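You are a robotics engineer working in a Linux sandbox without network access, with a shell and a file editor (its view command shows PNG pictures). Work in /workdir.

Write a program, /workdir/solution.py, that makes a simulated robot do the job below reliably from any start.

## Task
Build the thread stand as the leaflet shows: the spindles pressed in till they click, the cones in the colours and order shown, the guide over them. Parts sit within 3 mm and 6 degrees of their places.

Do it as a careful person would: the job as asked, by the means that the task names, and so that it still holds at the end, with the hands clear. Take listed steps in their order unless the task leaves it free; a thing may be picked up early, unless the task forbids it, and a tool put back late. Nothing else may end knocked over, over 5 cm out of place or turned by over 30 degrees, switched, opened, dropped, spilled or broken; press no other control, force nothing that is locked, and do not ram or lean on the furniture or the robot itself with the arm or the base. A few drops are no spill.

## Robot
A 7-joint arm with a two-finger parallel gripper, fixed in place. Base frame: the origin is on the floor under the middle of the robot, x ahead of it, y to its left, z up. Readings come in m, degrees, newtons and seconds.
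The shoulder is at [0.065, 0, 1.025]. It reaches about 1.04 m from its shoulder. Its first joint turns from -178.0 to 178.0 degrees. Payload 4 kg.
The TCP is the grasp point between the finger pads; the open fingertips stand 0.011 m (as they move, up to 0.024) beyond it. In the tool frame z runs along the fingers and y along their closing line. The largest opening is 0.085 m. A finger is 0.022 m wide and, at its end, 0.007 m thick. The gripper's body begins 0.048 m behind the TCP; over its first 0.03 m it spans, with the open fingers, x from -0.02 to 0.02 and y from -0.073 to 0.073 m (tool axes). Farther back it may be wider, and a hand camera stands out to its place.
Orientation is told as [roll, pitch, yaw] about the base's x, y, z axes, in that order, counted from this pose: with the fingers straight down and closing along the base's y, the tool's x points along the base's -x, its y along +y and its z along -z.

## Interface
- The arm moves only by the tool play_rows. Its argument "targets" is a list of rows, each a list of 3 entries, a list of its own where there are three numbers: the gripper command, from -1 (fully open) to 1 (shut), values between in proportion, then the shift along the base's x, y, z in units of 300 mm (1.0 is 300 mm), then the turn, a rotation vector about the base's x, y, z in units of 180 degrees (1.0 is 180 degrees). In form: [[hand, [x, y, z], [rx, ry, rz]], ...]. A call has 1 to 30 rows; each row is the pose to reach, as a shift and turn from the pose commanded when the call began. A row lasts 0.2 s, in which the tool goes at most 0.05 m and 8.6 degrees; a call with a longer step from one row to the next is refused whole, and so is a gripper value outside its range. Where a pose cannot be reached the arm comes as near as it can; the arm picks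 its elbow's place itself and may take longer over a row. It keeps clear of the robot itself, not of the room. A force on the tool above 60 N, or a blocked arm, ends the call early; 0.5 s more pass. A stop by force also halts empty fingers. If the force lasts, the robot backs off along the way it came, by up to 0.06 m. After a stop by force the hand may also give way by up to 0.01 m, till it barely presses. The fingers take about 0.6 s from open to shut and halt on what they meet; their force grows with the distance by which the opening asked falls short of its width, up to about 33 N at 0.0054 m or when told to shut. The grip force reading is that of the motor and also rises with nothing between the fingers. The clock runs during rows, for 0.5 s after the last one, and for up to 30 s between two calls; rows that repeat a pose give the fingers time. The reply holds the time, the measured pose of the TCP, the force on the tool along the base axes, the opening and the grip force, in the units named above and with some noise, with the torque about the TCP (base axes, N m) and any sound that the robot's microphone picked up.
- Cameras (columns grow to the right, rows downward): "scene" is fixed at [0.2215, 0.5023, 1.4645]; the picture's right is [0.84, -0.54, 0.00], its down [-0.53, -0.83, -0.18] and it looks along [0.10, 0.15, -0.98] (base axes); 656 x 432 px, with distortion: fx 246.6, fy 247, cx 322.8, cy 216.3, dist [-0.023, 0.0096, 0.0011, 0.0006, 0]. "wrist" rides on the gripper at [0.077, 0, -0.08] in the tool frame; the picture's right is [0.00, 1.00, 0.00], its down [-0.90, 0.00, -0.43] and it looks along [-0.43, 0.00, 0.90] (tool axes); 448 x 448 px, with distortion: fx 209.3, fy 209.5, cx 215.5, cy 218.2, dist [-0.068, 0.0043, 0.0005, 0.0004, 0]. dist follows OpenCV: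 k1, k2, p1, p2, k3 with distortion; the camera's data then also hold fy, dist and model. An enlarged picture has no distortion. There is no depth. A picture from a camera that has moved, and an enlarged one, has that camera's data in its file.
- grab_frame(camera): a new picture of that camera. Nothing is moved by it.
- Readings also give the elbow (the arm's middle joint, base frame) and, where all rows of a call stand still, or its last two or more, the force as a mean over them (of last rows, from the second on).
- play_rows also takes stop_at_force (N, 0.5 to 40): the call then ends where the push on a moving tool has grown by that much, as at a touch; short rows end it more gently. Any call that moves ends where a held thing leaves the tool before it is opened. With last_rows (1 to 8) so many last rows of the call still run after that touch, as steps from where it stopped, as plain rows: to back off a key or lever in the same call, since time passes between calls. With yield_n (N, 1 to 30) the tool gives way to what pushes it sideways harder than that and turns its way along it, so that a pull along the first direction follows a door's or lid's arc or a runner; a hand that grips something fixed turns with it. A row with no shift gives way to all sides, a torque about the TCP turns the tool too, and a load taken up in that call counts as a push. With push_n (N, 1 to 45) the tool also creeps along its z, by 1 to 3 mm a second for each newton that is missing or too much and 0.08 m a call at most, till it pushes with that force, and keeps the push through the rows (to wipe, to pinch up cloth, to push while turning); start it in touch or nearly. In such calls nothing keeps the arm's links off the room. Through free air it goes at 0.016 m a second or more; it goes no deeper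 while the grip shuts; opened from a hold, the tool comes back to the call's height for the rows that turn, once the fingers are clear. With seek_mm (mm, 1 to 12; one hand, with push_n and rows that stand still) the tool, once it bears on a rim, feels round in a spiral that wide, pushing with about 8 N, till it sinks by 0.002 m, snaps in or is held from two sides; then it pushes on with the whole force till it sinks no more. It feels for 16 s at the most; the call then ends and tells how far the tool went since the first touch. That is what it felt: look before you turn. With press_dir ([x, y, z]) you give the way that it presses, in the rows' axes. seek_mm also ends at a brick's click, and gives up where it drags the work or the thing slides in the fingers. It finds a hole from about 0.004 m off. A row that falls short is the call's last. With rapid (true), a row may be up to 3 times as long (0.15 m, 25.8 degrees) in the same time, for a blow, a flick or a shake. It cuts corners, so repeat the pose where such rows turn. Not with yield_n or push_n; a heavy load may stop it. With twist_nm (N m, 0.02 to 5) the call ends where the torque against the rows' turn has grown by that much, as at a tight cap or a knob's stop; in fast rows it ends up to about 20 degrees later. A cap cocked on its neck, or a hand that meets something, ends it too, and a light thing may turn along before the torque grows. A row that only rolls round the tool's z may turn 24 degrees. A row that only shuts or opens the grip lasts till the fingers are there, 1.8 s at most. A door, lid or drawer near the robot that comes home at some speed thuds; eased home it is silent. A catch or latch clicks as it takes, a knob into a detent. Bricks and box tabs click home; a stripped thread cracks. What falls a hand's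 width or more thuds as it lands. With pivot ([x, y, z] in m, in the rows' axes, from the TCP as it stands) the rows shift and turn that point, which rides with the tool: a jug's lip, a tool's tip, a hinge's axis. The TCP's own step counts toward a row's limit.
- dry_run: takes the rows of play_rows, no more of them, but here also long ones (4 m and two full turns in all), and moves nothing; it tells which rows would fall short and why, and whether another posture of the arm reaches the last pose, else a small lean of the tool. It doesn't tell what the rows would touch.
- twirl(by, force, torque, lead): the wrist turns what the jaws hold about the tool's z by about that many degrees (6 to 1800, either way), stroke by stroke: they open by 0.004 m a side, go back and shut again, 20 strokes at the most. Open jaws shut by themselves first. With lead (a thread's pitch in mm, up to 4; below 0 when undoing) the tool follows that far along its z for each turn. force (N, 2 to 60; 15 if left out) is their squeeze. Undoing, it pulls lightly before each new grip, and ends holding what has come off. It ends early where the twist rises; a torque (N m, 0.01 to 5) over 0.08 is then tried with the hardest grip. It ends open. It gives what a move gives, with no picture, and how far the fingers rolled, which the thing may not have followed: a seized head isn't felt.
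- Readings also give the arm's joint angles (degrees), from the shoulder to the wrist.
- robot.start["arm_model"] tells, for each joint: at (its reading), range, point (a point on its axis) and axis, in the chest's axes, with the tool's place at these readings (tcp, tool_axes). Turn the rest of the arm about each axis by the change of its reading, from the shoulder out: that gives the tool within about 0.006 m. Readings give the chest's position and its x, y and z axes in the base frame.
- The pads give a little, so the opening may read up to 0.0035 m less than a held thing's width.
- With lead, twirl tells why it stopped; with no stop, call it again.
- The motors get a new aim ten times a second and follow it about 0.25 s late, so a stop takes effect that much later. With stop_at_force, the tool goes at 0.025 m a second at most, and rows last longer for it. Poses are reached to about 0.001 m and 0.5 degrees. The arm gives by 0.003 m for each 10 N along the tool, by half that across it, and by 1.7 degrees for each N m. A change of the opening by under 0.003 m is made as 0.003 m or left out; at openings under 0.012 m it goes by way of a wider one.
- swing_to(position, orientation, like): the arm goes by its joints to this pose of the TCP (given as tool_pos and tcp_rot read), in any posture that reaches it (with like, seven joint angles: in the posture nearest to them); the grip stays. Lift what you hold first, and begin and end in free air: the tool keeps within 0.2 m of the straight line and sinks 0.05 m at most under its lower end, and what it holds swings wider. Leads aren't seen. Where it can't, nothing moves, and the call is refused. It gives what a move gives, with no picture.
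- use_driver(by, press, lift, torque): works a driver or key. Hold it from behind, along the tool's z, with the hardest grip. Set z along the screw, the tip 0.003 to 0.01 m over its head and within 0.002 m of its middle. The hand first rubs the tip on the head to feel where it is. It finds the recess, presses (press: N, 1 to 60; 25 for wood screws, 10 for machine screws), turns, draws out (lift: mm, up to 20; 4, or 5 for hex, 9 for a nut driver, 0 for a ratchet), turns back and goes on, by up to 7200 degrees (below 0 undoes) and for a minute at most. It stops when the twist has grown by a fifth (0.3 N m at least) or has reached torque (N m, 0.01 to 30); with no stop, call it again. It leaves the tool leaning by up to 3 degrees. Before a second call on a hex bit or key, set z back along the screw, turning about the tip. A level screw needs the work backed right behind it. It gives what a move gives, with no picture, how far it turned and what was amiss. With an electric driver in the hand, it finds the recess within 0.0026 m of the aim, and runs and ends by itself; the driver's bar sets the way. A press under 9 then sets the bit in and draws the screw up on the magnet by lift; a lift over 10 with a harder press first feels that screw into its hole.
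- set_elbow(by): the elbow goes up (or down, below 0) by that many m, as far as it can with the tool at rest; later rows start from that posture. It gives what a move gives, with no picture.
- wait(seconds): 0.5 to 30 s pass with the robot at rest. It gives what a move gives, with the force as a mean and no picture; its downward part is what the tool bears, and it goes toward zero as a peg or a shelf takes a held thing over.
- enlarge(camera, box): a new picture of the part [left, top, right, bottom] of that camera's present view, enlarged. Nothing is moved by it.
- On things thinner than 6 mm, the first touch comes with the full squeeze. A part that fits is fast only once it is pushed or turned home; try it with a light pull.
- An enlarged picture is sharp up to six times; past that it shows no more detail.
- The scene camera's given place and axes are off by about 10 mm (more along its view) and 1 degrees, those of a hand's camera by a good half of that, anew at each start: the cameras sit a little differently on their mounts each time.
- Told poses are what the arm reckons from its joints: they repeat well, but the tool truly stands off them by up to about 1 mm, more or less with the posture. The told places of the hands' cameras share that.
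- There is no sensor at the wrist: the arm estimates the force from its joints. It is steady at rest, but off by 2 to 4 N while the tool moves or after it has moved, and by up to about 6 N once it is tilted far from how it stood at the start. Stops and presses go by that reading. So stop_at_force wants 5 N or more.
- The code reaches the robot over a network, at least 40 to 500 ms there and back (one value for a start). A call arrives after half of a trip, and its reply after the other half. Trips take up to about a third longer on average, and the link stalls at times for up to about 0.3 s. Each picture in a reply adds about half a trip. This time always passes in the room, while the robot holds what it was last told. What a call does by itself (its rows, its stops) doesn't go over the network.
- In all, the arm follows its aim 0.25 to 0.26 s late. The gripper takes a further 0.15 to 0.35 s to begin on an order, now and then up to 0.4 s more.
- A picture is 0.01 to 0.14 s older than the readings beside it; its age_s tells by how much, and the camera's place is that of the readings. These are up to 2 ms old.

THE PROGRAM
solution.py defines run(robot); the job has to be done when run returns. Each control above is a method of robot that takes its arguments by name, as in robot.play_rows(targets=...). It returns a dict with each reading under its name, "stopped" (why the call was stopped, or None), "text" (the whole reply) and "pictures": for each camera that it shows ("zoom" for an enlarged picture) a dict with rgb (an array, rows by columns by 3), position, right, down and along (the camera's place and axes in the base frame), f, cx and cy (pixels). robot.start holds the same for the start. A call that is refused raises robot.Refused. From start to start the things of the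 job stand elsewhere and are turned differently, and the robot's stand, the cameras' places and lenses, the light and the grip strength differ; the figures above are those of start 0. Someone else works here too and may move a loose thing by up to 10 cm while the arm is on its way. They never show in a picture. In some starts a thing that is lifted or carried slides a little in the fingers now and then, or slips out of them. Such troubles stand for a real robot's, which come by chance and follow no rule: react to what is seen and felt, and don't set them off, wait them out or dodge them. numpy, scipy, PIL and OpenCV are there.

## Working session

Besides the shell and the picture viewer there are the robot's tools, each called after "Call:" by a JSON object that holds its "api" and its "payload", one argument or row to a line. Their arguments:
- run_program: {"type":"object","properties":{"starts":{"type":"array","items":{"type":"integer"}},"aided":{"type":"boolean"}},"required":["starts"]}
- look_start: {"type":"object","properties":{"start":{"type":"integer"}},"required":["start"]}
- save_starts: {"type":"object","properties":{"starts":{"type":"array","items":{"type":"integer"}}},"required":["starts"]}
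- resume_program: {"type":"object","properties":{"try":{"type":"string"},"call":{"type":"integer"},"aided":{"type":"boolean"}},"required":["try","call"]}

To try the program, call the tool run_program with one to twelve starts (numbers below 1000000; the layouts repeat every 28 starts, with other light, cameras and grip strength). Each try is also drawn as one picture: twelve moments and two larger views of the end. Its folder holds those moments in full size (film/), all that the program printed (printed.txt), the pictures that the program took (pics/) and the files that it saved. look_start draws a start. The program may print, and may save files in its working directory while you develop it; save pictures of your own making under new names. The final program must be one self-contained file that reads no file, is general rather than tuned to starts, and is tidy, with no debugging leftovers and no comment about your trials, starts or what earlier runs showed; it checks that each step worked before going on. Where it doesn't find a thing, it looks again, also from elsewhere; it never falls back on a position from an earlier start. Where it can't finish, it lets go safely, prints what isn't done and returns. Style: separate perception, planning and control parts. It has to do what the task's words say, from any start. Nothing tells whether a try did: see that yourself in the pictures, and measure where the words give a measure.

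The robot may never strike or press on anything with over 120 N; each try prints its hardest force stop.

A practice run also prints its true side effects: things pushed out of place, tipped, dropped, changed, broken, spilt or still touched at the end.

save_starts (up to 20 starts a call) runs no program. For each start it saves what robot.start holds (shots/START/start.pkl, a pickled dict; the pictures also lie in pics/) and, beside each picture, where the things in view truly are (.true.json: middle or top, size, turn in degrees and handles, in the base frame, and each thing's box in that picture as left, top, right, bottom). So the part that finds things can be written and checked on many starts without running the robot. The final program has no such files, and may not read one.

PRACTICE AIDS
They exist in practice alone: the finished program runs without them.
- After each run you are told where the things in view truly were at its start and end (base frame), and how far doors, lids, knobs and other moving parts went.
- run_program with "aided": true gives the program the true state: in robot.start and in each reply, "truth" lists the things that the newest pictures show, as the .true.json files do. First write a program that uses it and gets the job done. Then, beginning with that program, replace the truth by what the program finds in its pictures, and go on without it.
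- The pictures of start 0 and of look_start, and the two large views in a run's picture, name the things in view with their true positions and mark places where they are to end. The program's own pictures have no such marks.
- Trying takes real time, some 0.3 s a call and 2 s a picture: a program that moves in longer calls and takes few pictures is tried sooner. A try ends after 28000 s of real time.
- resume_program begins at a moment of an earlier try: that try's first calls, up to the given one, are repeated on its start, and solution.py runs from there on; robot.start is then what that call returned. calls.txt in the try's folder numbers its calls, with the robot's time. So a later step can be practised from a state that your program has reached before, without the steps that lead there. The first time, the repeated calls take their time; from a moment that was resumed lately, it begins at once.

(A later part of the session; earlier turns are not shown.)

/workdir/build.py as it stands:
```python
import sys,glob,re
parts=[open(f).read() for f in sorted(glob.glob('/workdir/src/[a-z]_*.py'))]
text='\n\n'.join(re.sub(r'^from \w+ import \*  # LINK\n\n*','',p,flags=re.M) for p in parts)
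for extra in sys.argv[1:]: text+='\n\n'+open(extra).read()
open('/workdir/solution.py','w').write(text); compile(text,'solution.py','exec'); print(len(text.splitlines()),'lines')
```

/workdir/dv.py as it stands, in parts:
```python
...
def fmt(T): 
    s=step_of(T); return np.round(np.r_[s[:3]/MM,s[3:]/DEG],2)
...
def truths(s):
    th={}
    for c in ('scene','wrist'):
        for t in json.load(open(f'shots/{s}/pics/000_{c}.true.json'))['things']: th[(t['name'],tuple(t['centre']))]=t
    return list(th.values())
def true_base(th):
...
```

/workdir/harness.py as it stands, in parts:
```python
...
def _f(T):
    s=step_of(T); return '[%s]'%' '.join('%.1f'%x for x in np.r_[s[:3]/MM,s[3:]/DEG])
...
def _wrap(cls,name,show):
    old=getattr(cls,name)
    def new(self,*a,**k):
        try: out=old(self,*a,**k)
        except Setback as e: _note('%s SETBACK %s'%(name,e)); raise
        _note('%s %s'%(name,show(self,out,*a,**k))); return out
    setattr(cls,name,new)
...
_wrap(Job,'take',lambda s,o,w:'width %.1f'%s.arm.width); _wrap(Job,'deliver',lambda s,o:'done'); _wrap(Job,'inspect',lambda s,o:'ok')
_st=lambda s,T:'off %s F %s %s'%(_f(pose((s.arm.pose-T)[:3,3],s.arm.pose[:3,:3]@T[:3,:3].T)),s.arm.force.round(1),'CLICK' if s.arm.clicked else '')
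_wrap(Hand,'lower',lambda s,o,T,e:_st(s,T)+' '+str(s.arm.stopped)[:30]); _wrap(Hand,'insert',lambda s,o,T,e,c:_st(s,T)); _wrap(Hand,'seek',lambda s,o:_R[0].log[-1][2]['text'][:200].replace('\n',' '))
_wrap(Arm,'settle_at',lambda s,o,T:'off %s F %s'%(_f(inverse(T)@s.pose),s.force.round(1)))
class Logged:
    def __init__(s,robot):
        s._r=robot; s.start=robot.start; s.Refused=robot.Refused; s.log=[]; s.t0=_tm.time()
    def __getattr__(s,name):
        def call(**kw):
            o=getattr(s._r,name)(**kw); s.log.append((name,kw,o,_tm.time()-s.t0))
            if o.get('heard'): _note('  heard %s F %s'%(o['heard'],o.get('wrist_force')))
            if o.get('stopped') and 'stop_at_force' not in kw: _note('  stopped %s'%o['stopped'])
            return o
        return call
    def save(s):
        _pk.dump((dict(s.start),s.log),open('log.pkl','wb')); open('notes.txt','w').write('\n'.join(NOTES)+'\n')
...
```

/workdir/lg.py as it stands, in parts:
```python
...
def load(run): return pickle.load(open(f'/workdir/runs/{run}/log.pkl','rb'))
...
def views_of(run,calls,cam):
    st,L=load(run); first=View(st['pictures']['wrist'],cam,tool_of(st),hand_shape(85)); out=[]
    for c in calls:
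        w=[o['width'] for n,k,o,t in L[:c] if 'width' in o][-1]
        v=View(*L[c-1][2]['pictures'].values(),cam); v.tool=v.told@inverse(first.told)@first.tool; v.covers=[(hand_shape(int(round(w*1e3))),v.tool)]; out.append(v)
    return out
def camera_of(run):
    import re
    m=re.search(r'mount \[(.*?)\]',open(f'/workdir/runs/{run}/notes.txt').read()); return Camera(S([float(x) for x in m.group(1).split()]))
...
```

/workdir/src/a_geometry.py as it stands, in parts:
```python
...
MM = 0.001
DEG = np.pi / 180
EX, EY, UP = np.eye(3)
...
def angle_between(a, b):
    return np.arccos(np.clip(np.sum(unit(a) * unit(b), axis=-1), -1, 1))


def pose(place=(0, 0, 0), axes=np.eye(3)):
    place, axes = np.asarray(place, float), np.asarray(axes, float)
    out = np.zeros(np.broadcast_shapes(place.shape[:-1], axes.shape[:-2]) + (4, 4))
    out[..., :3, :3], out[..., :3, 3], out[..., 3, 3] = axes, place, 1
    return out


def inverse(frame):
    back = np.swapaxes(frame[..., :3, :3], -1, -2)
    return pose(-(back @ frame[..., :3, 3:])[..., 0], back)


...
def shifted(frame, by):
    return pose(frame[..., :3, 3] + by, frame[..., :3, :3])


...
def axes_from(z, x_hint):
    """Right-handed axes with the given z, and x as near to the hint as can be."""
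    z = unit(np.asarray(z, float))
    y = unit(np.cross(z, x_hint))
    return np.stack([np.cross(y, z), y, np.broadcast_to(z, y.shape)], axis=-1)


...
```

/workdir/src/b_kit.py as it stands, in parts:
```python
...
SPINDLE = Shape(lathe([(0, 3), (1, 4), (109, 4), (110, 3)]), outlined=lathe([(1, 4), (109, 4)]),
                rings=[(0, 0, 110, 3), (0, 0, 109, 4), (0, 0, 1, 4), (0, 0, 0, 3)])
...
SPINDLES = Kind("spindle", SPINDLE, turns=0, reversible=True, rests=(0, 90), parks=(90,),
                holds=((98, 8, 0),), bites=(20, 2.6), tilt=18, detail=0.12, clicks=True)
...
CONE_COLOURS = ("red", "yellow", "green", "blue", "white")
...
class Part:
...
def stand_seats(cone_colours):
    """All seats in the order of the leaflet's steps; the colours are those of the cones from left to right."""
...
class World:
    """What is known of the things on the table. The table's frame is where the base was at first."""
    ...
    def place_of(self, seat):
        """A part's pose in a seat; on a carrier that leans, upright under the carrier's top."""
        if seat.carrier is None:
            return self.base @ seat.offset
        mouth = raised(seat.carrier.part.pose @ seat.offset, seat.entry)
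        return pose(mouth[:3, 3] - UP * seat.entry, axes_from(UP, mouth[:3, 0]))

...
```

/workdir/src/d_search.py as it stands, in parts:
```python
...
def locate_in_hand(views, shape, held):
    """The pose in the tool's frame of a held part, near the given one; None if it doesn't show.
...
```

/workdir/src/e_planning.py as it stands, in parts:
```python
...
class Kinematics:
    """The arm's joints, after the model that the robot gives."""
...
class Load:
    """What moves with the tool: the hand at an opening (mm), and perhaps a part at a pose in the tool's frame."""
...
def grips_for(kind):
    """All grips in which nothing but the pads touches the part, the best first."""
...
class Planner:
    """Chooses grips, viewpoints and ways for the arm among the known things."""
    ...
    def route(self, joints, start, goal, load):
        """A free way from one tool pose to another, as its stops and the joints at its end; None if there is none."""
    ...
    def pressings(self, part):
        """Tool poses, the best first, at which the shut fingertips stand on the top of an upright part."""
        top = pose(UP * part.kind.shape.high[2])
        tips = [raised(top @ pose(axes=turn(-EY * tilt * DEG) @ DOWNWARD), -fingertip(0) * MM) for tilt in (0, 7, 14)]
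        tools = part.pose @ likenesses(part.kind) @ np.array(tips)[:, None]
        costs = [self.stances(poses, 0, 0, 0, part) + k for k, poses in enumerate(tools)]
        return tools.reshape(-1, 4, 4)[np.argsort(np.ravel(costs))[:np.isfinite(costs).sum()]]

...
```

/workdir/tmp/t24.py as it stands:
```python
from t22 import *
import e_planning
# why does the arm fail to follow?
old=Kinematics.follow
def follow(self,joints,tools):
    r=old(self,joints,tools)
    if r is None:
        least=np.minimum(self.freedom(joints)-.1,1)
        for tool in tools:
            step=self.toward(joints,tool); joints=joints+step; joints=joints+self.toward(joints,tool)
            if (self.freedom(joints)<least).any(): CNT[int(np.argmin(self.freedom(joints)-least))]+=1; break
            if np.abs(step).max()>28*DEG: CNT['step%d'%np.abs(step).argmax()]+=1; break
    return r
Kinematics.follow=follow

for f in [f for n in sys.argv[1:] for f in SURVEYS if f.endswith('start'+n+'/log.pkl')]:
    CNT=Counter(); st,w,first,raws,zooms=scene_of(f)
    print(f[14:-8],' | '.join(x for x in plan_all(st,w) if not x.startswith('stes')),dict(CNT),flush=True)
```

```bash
            if not parts:
                self.search()
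                raise Setback(f"no {seats[0].name} is at hand")
            self.take(self.plan(parts, seats))
        else:
            self.inspect()
            return False
        return True

    def build(self):
        for _ in range(self.MOST_SETBACKS):
            try:
                while self.advance():
                    pass
                return
            except Setback as setback:
                print(f"Setback: {setback}")
                self.take_stock()

    def put_down(self):
        """Leaves the held part on a free place, or else on whatever is under it."""
        self.misses = self.MOST_SETBACKS
        try:
            self.deliver()
        except Setback:
            if self.arm.holds:
                self.arm.feel(self.arm.aim, -UP, creep(self.hand.height_over(self.world.table)), Hand.TOUCH)
                self.hand.let_go(self.arm.width + OPEN_TO_LEAVE)
            self.held = self.arm.held_width = None

    def withdraw(self):
        """Empties the hand and takes it clear of the work."""
        try:
            if self.held is not None:
                self.put_down()
            if self.planner is not None:
                self.repose()
        except Setback as setback:
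            print(f"The hand isn't clear: {setback}")

    def report(self):
        if self.world is None or not self.world.seats:
            return "Nothing is built, as the kit and its leaflet couldn't be made out."
        undone = [seat.name for seat in self.world.seats if not seat.done]
        return f"Not in place: {', '.join(undone)}." if undone else "The thread stand is built."


def run(robot):
    job = Job(robot)
    job.build()
    job.withdraw()
    print(job.report())
E
grep -n "board\|surveyed" dv.py lg.py replay.py tmp/t22.py tmp/t15.py harness.py | cut -c1-170; cat tmp/t22.py tmp/t15.py
```

```text
dv.py:46:        if 'board' in t['name']: return pose([*t['centre'][:2],.75],R)@pose([0,.078,0])
dv.py:85:    w=World(b,b,pickle.load(open('/workdir/tmp/leaf.pkl','rb'))[f],P,surveyed=True)
lg.py:18:    w=World(d['board'],d['base'],d['leaflet'],[Part(BYNAME[k],c,T) for k,c,T in d['parts']]); w.seats=stand_seats(d['order']); w.surveyed=True
replay.py:24:    pickle.dump(dict(board=w.board,base=w.base,leaflet=w.leaflet,parts=[(p.kind.name,p.colour,p.pose) for p in w.parts],
tmp/t15.py:6:    w=World(w0.base,w0.base,lf,surveyed=True); s=Search(raws,w); tt=[]
harness.py:22:_b=lambda job,T:_f(inverse(job.world.board)@T)
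# offline planning of the whole job
from dv import *
from g_job import *
def plan_all(st,w,verbose=True):
    K=Kinematics(st); P=Planner(K,w); w.seats=stand_seats(['white','red','yellow','blue'])
    hub,qh=P.hub(); tool,q=hub,qh; out=[]
    for kind in (SPINDLES,HOLDERS,CONES,MASTS,GUIDES):
        for _ in range(8):
            seats=[s for s in w.seats if s.kind is kind and s.part is None]
            if not seats: break
            t0=time.time(); parts=[p for p in w.loose() if p.kind is kind and p.colour in [s.colour for s in seats]]
            got=None; ways=[]
            for n,way in enumerate(P.options(parts,seats)):
                ways.append(way)
                if P.rehearse(q,tool,way): got=(way,n,''); break
                if P.rehearse(qh,hub,way): got=(way,n,'HUB'); tool,q=hub,qh; break
            if not got: out.append(f'FAIL {kind.name} {parts[0].colour} {len(ways)} {fmt(inverse(w.base)@parts[0].pose)} {time.time()-t0:.0f}s'); 
            if not got:
                seats[0].part=parts[0]; s0=[s for s in seats if s.colour==parts[0].colour][0]; seats[0].part=None; s0.part=parts[0]; parts[0].pose=w.place_of(s0); continue
            way,n,tag=got
            hover,lifted=raised(way.take,-HOVER),shifted(way.take,UP*LIFT); above=shifted(way.leave,UP*(way.seat.entry+LIFT))
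            q=P.route(q,tool,hover,Load(way.grip.width+way.opening))[1]; q=P.follow(q,[hover,way.take,lifted])[-1]
            q=P.route(q,lifted,above,way.load)[1]; tool=raised(way.leave,-HOVER); q=P.follow(q,[above,way.leave,tool])[-1]
            way.part.pose=w.place_of(way.seat); way.seat.part=way.part
            lean=lambda T:angle_between(-UP,T[:3,2])/DEG
            out.append(f"{way.part.colour[:3]}{kind.name[0]}{'' if way.seat in w.seats else '(PARK)'} c{way.cost:.1f} {lean(way.take):.0f}/{lean(way.leave):.0f}{'' if way.opening==20 else ' o%d'%way.opening}{' n%d'%n if n else ''}{tag} {time.time()-t0:.0f}s")
    return out
if __name__=='__main__':
  for f in SURVEYS[int(sys.argv[1]):int(sys.argv[2])]:
    st,w,first,raws,zooms=scene_of(f)
    print(f[14:-8],' | '.join(plan_all(st,w)),flush=True)
from dv import *
for f in SURVEYS[int(sys.argv[1]):int(sys.argv[2])]:
    st,w0,first,raws,zooms=scene_of(f); t0=time.time()
    lf=find_leaflet(raws,w0.base); first.camera.white=paper_white(raws,lf)
    print(f[14:-8],end='')
    w=World(w0.base,w0.base,lf,surveyed=True); s=Search(raws,w); tt=[]
    s.find_missing(); tt=[time.time()-t0]
    txt=[]
    for p in w.parts:
        q=min([q for q in w0.parts if q.kind is p.kind and q.colour==p.colour],key=lambda q:np.linalg.norm(q.middle-p.middle))
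        ang=angle_between(p.pose[:3,2],q.pose[:3,2])/DEG
        if p.kind.reversible: ang=min(ang,180-ang)
        e=np.linalg.norm(q.middle-p.middle)/MM
        if e>3 or ang>4: txt.append('%s%s %.2f/%.2f %.0f,%.0f'%('!!' if e>4 or ang>5 else '',p.colour[:3]+p.kind.name[0],*support(raws,p.kind.shape,p.pose,w.bodies(p)),e,ang))
    print('   ',' | '.join(txt),'MISSING' if w.missing() else '',[(k.name,c) for k,c in w.missing()],'%.0fs'%sum(tt))
```

```bash
cd /workdir && sed -i 's/,P,surveyed=True)/,P)/' dv.py && sed -i 's/; w.surveyed=True//' lg.py && sed -i 's/board=w.board/board=w.table/' replay.py && sed -i 's/,lf,surveyed=True)/,lf)/' tmp/t15.py && python3 - <<'E'
s=open('/workdir/harness.py').read()
s=s.replace('job.world.board','job.world.base')
i=s.index("_st=lambda"); j=s.index('class Logged')
s=s[:i]+'''_st=lambda s,T:'off %s F %s %s'%(_f(pose((s.arm.pose-T)[:3,3],s.arm.pose[:3,:3]@T[:3,:3].T)),s.arm.force.round(1),'CLICK' if s.arm.clicked else '')
_wrap(Hand,'lower',lambda s,o,T,*a:_st(s,T)+' '+str(s.arm.stopped)[:20]); _wrap(Hand,'insert',lambda s,o,T,*a,**k:_st(s,T)); _wrap(Hand,'press',lambda s,o,T:str(o))
_wrap(Job,'measure_load',lambda s,o,v:'%.1f w%.1f'%(o/MM,s.arm.width))
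'''+s[j:]
s=s.replace("o=getattr(s._r,name)(**kw); s.log.append((name,kw,o,_tm.time()-s.t0))","o=getattr(s._r,name)(**kw); s.log.append((name,kw,o,_tm.time()-s.t0))\n            if len(s.log)%60==0: s.save()")
s=s.replace("if o.get('stopped') and 'stop_at_force' not in kw:","if o.get('stopped') and ('stop_at_force' not in kw or 'the force on' not in o['stopped']):")
open('/workdir/harness.py','w').write(s)
E
(./py tmp/t15.py 0 7 > tmp/o1.txt 2>&1 &  ./py tmp/t15.py 7 14 > tmp/o2.txt 2>&1; wait; cat tmp/o1.txt tmp/o2.txt)
```

```text
012_start0      [] 18s
012_start18      [] 20s
012_start22      [] 18s
012_start6    !!bluc 0.85/1.00 4,0  [] 19s
013_start1      [] 19s
013_start10      [] 20s
013_start11      [] 20s
013_start14      [] 19s
013_start2      [] 20s
013_start27    blac 0.81/1.00 4,0  [] 19s
013_start3    !!redc 0.82/0.95 6,2  [] 19s
013_start4    blac 0.82/0.90 4,2  [] 19s
013_start8     MISSING [('cone', 'white')] 19s
013_start9      [] 20s
```

```bash
cd /workdir && cat > tmp/u6.py <<'E'
from lg import *
g=grips_for(SPINDLES)[0]; held=inverse(g.tool)
for run,calls in(('015_start1',(127,129)),('015_start1',(127,)),('015_start1',(129,)),('015_start1',(121,127)),('015_start1',(144,146)),('015_start1',(159,161)),('015_start1',(44,46)),('015_start1',(42,44)),('015_start3',(69,71)),('015_start3',(40,42)),('015_start3',(42,44)),('015_start3',(125,129)),('015_start3',(100,102))):
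    cam=camera_of(run); vs=views_of(run,calls,cam); tool=vs[-1].tool
    about=pose(tool[:3,3],axes_from(UP,tool[:3,0])); t=time.time()
    h=locate_in_hand(vs,SPINDLE,held); print(run,calls,None if h is None else fmt(inverse(about)@tool@h@inverse(tool@held)@about),'%.1f'%(time.time()-t))
for s in range(28):
    st=pickle.load(open(f'shots/{s}/start.pkl','rb')); b=true_base(truths(s)); w=World(b,b); w.leaflet=b@pose([0,.082,-.004]); w.seats=stand_seats(CONE_COLOURS[:4]); P=Planner(Kinematics(st),w)
    for seat in w.seats[:4]: seat.part=Part(SPINDLES,'steel',w.place_of(seat)); w.parts.append(seat.part)
    hub,q=P.hub(); out=[]
    for p in w.parts:
        tools=P.pressings(p); ok=[k for k,T in enumerate(tools[:6]) if P.route(q,hub,shifted(T,UP*.024),Load(0))]
        out.append((len(tools),ok[:1],round(angle_between(-UP,tools[0][:3,2])/DEG)))
    print(s,out)
E
./py tmp/u6.py
```

```text
015_start1 (127, 129) [ 0.44  0.29 -8.18  0.05 -0.43  0.04] 0.6
015_start1 (127,) [ 0.41  0.3  -8.25  0.04 -0.44  0.04] 0.3
015_start1 (129,) [ 0.46  0.25 -8.14  0.07 -0.43  0.03] 0.3
015_start1 (121, 127) [ 0.41  0.32 -8.22  0.07 -0.45  0.04] 0.4
015_start1 (144, 146) [ 0.92  0.47 -8.79  0.16  4.26  0.06] 0.6
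015_start1 (159, 161) [ 0.76  0.49 -7.07 -0.09  2.7   0.07] 0.6
015_start1 (44, 46) [-1.03  0.37  0.02 -0.01 -0.42  0.05] 0.9
015_start1 (42, 44) [-1.05  0.38  0.01 -0.01 -0.2   0.05] 0.6
015_start3 (69, 71) [-0.72 -0.32  0.01  0.18 -0.27 -0.04] 0.8
015_start3 (40, 42) [-0.26 -0.31 -0.01  0.19 -0.41 -0.05] 0.5
015_start3 (42, 44) [-0.29 -0.31 -0.02  0.19 -0.5  -0.05] 0.7
015_start3 (125, 129) [ 1.61 -0.4  -0.09  0.28 -0.01 -0.05] 0.5
015_start3 (100, 102) [-0.32 -0.33  0.01  0.18 -0.4  -0.04] 0.8
0 [(53, [0], 0), (64, [0], 0), (66, [0], 0), (69, [0], 0)]
1 [(53, [0], 0), (63, [0], 0), (63, [0], 0), (64, [0], 0)]
2 [(14, [0], 14), (21, [0], 7), (49, [0], 7), (52, [0], 0)]
3 [(20, [0], 7), (52, [0], 0), (60, [0], 0), (65, [0], 0)]
4 [(62, [0], 0), (67, [0], 0), (66, [0], 0), (66, [0], 0)]
5 [(64, [0], 0), (66, [0], 0), (66, [0], 0), (66, [0], 0)]
6 [(50, [0], 7), (58, [0], 0), (63, [0], 0), (64, [0], 0)]
7 [(63, [0], 0), (66, [0], 0), (69, [0], 0), (66, [0], 0)]
8 [(24, [0], 7), (57, [0], 0), (63, [0], 0), (66, [0], 0)]
9 [(54, [0], 0), (63, [0], 0), (63, [0], 0), (64, [0], 0)]
10 [(63, [0], 0), (66, [0], 0), (66, [0], 0), (66, [0], 0)]
11 [(49, [0], 7), (58, [0], 0), (63, [0], 0), (64, [0], 0)]
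12 [(53, [0], 0), (64, [0], 0), (66, [0], 0), (69, [0], 0)]
13 [(64, [0], 0), (66, [0], 0), (66, [0], 0), (66, [0], 0)]
14 [(62, [0], 0), (69, [0], 0), (66, [0], 0), (69, [0], 0)]
15 [(63, [0], 0), (64, [0], 0), (69, [0], 0), (66, [0], 0)]
16 [(62, [0], 0), (69, [0], 0), (66, [0], 0), (69, [0], 0)]
17 [(20, [0], 7), (50, [0], 7), (60, [0], 0), (64, [0], 0)]
18 [(12, [0], 14), (22, [0], 7), (52, [0], 0), (63, [0], 0)]
19 [(15, [0], 14), (21, [0], 7), (50, [0], 7), (52, [0], 0)]
20 [(62, [0], 0), (66, [0], 0), (66, [0], 0), (66, [0], 0)]
21 [(52, [0], 0), (63, [0], 0), (62, [0], 0), (64, [0], 0)]
22 [(68, [0], 0), (66, [0], 0), (68, [0], 0), (66, [0], 0)]
23 [(63, [0], 0), (66, [0], 0), (66, [0], 0), (66, [0], 0)]
24 [(14, [0], 14), (21, [0], 7), (49, [0], 7), (52, [0], 0)]
25 [(15, [0], 7), (22, [0], 7), (51, [0], 7), (52, [0], 0)]
26 [(15, [0], 7), (23, [0], 7), (51, [0], 7), (54, [0], 0)]
27 [(63, [0], 0), (65, [0], 0), (69, [0], 0), (66, [0], 0)]
```

```bash
cd /workdir && (./py tmp/t24.py 0 14 > tmp/o1.txt 2>&1 &  ./py tmp/t24.py 6 > tmp/o2.txt 2>&1; wait; cat tmp/o1.txt tmp/o2.txt); python3 build.py harness.py
```

```text
012_start0 blac c0.5 34/34 4s | blac c1.0 34/34HUB 3s | blac c1.2 44/34 2s | blac c1.5 34/34 1s | whic c0.0 20/20 2s | bluc c0.1 20/20 1s | yelc c0.1 20/20 1s | redc(PARK) c15.0 41/43 o25 35s | redc c2.0 49/48 2s | whim c4.9 26/64 o25 n2 4s | teag c2.4 20/20 1s {7: 5, 5: 9}
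013_start14 blac c0.8 34/34 n2 5s | blac c1.1 34/34 n7HUB 7s | blac c1.3 46/34 2s | blac c1.7 34/34 1s | whic c0.0 20/20 3s | bluc c0.1 20/20 2s | yelc c0.1 20/20 1s | redc c0.4 20/20 1s | whim c4.1 26/64 o25 6s | teag c2.5 6/14 1s {7: 256, 5: 2}
012_start6 blac c0.5 34/34 4s | blac c0.6 34/34 3s | blac c1.3 39/28 2s | blac c1.6 40/40HUB 1s | yelc c0.1 20/20 2s | whic c0.0 20/20 1s | bluc c0.1 20/20 1s | redc(PARK) c13.5 45/43 o25 n2 35s | redc c2.6 39/58 n1 1s | whim c4.7 26/64 o25 n1 4s | teag(PARK) c3.8 0/1 n1 5s | teag c2.4 41/20 1s {7: 40, 3: 8, 5: 4, 6: 2, 'step4': 4, 'step6': 14}
2069 lines
```

Call:
{"api": "run_program", "payload": {
  "starts": [0,1,6,14],
  "aided": true
}}

```text
start 0: the program ran to its end; ended at 624 s after 341 calls; force stops 0; side effects: none; picture: runs/016_start0/film.png
truly, at the start (base frame, m): cone holder middle [0.295, 0.337, 0.77], turned 129.0 degrees; white thread cone middle [-0.003, 0.714, 0.805], turned 73.0 degrees; cone holder middle [0.404, 0.177, 0.766], turned 115.0 degrees; red thread cone middle [0.219, 0.862, 0.761], turned -59.0 degrees; cone holder middle [0.389, 0.372, 0.77], turned -45.0 degrees; yellow thread cone middle [-0.07, 0.632, 0.805], turned 146.0 degrees; cone holder middle [0.451, 0.31, 0.77], turned -45.0 degrees; blue thread cone middle [0.115, 0.705, 0.805], turned -19.0 degrees; mast middle [0.222, 0.505, 0.764], turned -132.0 degrees; thread guide middle [0.169, 0.452, 0.77], turned -45.0 degrees; spindle middle [0.437, 0.458, 0.805], turned -45.0 degrees; spindle middle [0.467, 0.428, 0.805], turned -45.0 degrees; spindle middle [0.498, 0.398, 0.805], turned -45.0 degrees; spindle middle [0.528, 0.367, 0.805], turned -45.0 degrees; green thread cone middle [0.065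, 0.766, 0.805], turned -45.0 degrees; thread stand job board middle [0.232, 0.515, 0.758], turned -45.0 degrees
truly, at the end (base frame, m): cone holder middle [0.292, 0.373, 0.77], turned 144.0 degrees; white thread cone middle [-0.003, 0.714, 0.805], turned 73.0 degrees; cone holder middle [0.25, 0.586, 0.788], turned 72.0 degrees; red thread cone middle [0.219, 0.862, 0.761], turned -59.0 degrees; cone holder middle [0.197, 0.639, 0.788], turned -14.0 degrees; yellow thread cone middle [-0.07, 0.632, 0.805], turned 146.0 degrees; cone holder middle [0.354, 0.481, 0.788], turned -52.0 degrees; blue thread cone middle [0.115, 0.705, 0.805], turned -19.0 degrees; mast middle [0.222, 0.505, 0.764], turned -132.0 degrees; thread guide middle [0.169, 0.452, 0.77], turned -45.0 degrees; spindle middle [0.355, 0.481, 0.81], turned -44.0 degrees; spindle middle [0.302, 0.533, 0.81], turned -54.0 degrees; spindle middle [0.25, 0.586, 0.81], turned -45.0 degrees; spindle middle [0.198, 0.638, 0.81], turned -35.0 degrees; thread stand job board middle [0.232, 0.515, 0.758], turned -45.0 degrees; thread stand base middle [0.287, 0.57, 0.773], turned -45.0 degrees
Setback: the steel spindle didn't find its way in
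Setback: the steel spindle didn't find its way in
Setback: the steel spindle didn't find its way in
Setback: the steel spindle didn't find its way in
Setback: the steel spindle didn't find its way in
Setback: the steel spindle didn't find its way in
Setback: the black cone holder didn't find its way in
Setback: the black cone holder didn't find its way in
Setback: the black cone holder didn't find its way in
Setback: the black cone holder didn't find its way in
Not in place: black cone holder, white cone, red cone, yellow cone, blue cone, white mast, teal guide.
calls 341 real 2279 sim 624.2

start 1: the program ran to its end; ended at 640 s after 255 calls; force stops 0; side effects: none; picture: runs/016_start1/film.png
truly, at the start (base frame, m): cone holder middle [0.424, 0.266, 0.77], turned -45.0 degrees; white thread cone middle [0.063, 0.659, 0.805], turned 47.0 degrees; cone holder middle [0.485, 0.171, 0.77], turned -8.0 degrees; red thread cone middle [0.263, 0.702, 0.805], turned -45.0 degrees; cone holder middle [0.495, 0.337, 0.77], turned -45.0 degrees; yellow thread cone middle [0.138, 0.58, 0.805], turned -69.0 degrees; cone holder middle [0.614, 0.249, 0.766], turned 111.0 degrees; blue thread cone middle [0.196, 0.635, 0.805], turned -45.0 degrees; mast middle [0.328, 0.47, 0.764], turned -131.0 degrees; thread guide middle [0.275, 0.416, 0.77], turned -45.0 degrees; spindle middle [0.543, 0.423, 0.805], turned -45.0 degrees; spindle middle [0.573, 0.393, 0.805], turned -45.0 degrees; spindle middle [0.604, 0.362, 0.805], turned -45.0 degrees; spindle middle [0.634, 0.332, 0.805], turned -45.0 degrees; thread stand job board middle [0.338, 0.48, 0.758], turned -45.0 degrees; thread stand base middle [0.393, 0.535, 0.773], turned -45.0 degrees
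truly, at the end (base frame, m): cone holder middle [0.408, 0.497, 0.788], turned 19.0 degrees; white thread cone middle [0.304, 0.602, 0.827], turned 43.0 degrees; cone holder middle [0.356, 0.551, 0.788], turned -50.0 degrees; red thread cone middle [0.357, 0.55, 0.827], turned -37.0 degrees; cone holder middle [0.461, 0.446, 0.788], turned -45.0 degrees; yellow thread cone middle [0.408, 0.497, 0.827], turned -58.0 degrees; cone holder middle [0.304, 0.603, 0.788], turned 145.0 degrees; blue thread cone middle [0.462, 0.444, 0.827], turned -40.0 degrees; mast middle [0.418, 0.56, 0.888], turned 45.0 degrees; thread guide middle [0.398, 0.54, 1.001], turned -45.0 degrees; spindle middle [0.409, 0.498, 0.81], turned -45.0 degrees; spindle middle [0.356, 0.55, 0.81], turned -45.0 degrees; spindle middle [0.304, 0.603, 0.81], turned -45.0 degrees; thread stand job board middle [0.338, 0.48, 0.758], turned -45.0 degrees; thread stand base middle [0.393, 0.535, 0.773], turned -45.0 degrees; thread stand leaflet middle [0.519, 0.661, 0.873], turned -45.0 degrees
Setback: a part isn't where it was
Setback: the teal guide didn't go home
The thread stand is built.
calls 255 real 2279 sim 640.0

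start 6: the program ran to its end; ended at 755 s after 282 calls; force stops 0; side effects: none; picture: runs/016_start6/film.png
truly, at the start (base frame, m): cone holder middle [0.365, 0.322, 0.77], turned -176.0 degrees; white thread cone middle [0.021, 0.639, 0.805], turned -147.0 degrees; cone holder middle [0.463, 0.181, 0.768], turned -22.0 degrees; red thread cone middle [0.259, 0.883, 0.761], turned -44.0 degrees; cone holder middle [0.459, 0.372, 0.77], turned -45.0 degrees; yellow thread cone middle [0.09, 0.6, 0.805], turned -45.0 degrees; cone holder middle [0.542, 0.308, 0.77], turned 169.0 degrees; blue thread cone middle [0.162, 0.693, 0.805], turned -128.0 degrees; mast middle [0.293, 0.505, 0.764], turned -132.0 degrees; thread guide middle [0.223, 0.441, 0.757], turned 136.0 degrees; spindle middle [0.508, 0.458, 0.805], turned -45.0 degrees; spindle middle [0.538, 0.428, 0.805], turned -45.0 degrees; spindle middle [0.568, 0.398, 0.805], turned -45.0 degrees; spindle middle [0.599, 0.367, 0.805], turned -45.0 degrees; thread stand job board middle [0.302, 0.515, 0.758], turned -45.0 degrees; thread stand base middle [0.358, 0.57, 0.773], turned -45.0 degrees
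truly, at the end (base frame, m): cone holder middle [0.373, 0.535, 0.788], turned 119.0 degrees; white thread cone middle [0.27, 0.638, 0.827], turned -147.0 degrees; cone holder middle [0.321, 0.587, 0.788], turned -37.0 degrees; red thread cone middle [0.259, 0.883, 0.761], turned -44.0 degrees; cone holder middle [0.425, 0.482, 0.788], turned -42.0 degrees; yellow thread cone middle [0.374, 0.534, 0.827], turned -45.0 degrees; cone holder middle [0.269, 0.639, 0.788], turned 179.0 degrees; blue thread cone middle [0.427, 0.481, 0.827], turned -128.0 degrees; mast middle [0.292, 0.506, 0.764], turned -134.0 degrees; thread guide middle [0.223, 0.441, 0.757], turned 136.0 degrees; spindle middle [0.425, 0.482, 0.81], turned -45.0 degrees; spindle middle [0.373, 0.534, 0.81], turned -45.0 degrees; spindle middle [0.321, 0.586, 0.81], turned -45.0 degrees; spindle middle [0.269, 0.639, 0.81], turned -45.0 degrees; thread stand job board middle [0.302, 0.516, 0.758], turned -45.0 degrees; thread stand base middle [0.358, 0.571, 0.773], turned -45.0 degrees
Setback: the steel spindle didn't find its way in
Setback: the steel spindle didn't find its way in
Setback: the black cone holder didn't find its way in
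Setback: the black cone holder didn't find its way in
Setback: the black cone holder didn't find its way in
Setback: the arm was held up (out of reach)
Setback: the arm was held up (out of reach)
Setback: the arm was held up (out of reach)
Setback: the arm was held up (stopped in row 2: the arm was blocked (hand on something outside); the commanded pose is now the measured one)
Setback: the arm was held up (out of reach)
The hand isn't clear: the arm was held up (out of reach)
Not in place: red cone, white mast, teal guide.
calls 282 real 3564 sim 754.8

start 14: the program ran to its end; ended at 498 s after 234 calls; force stops 0; side effects: none; picture: runs/016_start14/film.png
truly, at the start (base frame, m): cone holder middle [0.325, 0.238, 0.77], turned -25.0 degrees; white thread cone middle [-0.055, 0.692, 0.805], turned 4.0 degrees; cone holder middle [0.373, 0.149, 0.766], turned -16.0 degrees; red thread cone middle [0.104, 0.767, 0.805], turned 167.0 degrees; cone holder middle [0.353, 0.337, 0.77], turned -45.0 degrees; yellow thread cone middle [-0.076, 0.571, 0.805], turned -14.0 degrees; cone holder middle [0.416, 0.275, 0.77], turned -45.0 degrees; blue thread cone middle [0.015, 0.601, 0.805], turned -45.0 degrees; mast middle [0.186, 0.47, 0.764], turned -130.0 degrees; thread guide middle [0.161, 0.381, 0.768], turned -44.0 degrees; spindle middle [0.401, 0.423, 0.805], turned -45.0 degrees; spindle middle [0.432, 0.393, 0.805], turned -45.0 degrees; spindle middle [0.462, 0.362, 0.805], turned -45.0 degrees; spindle middle [0.493, 0.332, 0.805], turned -45.0 degrees; green thread cone middle [0.03, 0.73, 0.805], turned -45.0 degrees; thread stand job board middle [0.196, 0.479, 0.758], turned -45.0 degrees
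truly, at the end (base frame, m): cone holder middle [0.266, 0.498, 0.788], turned -100.0 degrees; white thread cone middle [0.161, 0.602, 0.827], turned 6.0 degrees; cone holder middle [0.214, 0.55, 0.788], turned -75.0 degrees; red thread cone middle [0.214, 0.55, 0.827], turned -159.0 degrees; cone holder middle [0.162, 0.603, 0.788], turned -19.0 degrees; yellow thread cone middle [0.267, 0.497, 0.827], turned -14.0 degrees; cone holder middle [0.319, 0.446, 0.788], turned -41.0 degrees; blue thread cone middle [0.319, 0.444, 0.827], turned -39.0 degrees; mast middle [0.181, 0.463, 0.764], turned 177.0 degrees; thread guide middle [0.161, 0.381, 0.768], turned -44.0 degrees; spindle middle [0.267, 0.498, 0.81], turned -45.0 degrees; spindle middle [0.215, 0.55, 0.81], turned -45.0 degrees; spindle middle [0.162, 0.602, 0.81], turned -45.0 degrees; thread stand base middle [0.251, 0.535, 0.773], turned -45.0 degrees; thread stand job board middle [0.196, 0.48, 0.758], turned -45.0 degrees; thread stand leaflet middle [0.391, 0.649, 0.873], turned -44.0 degrees
Setback: the arm was held up (stopped in row 3: the arm was blocked (arm near the robot's body); the commanded pose is now the measured one)
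Setback: the arm was held up (stopped in row 2: the arm was blocked (arm near the robot's body); the commanded pose is now the measured one)
Setback: the arm was held up (stopped in row 3: the arm was blocked (arm near the robot's body); the commanded pose is now the measured one)
Setback: the arm was held up (stopped in row 2: the arm was blocked (arm near the robot's body); the commanded pose is now the measured one)
Setback: the arm was held up (stopped in row 2: the arm was blocked (arm near the robot's body); the commanded pose is now the measured one)
Setback: the arm was held up (stopped in row 2: the arm was blocked (arm near the robot's body); the commanded pose is now the measured one)
Setback: the steel spindle didn't find its way in
Setback: there is no place to leave the part
Setback: there is no place to leave the part
Setback: there is no place to leave the part
Not in place: white mast, teal guide.
calls 234 real 1773 sim 498.1
```

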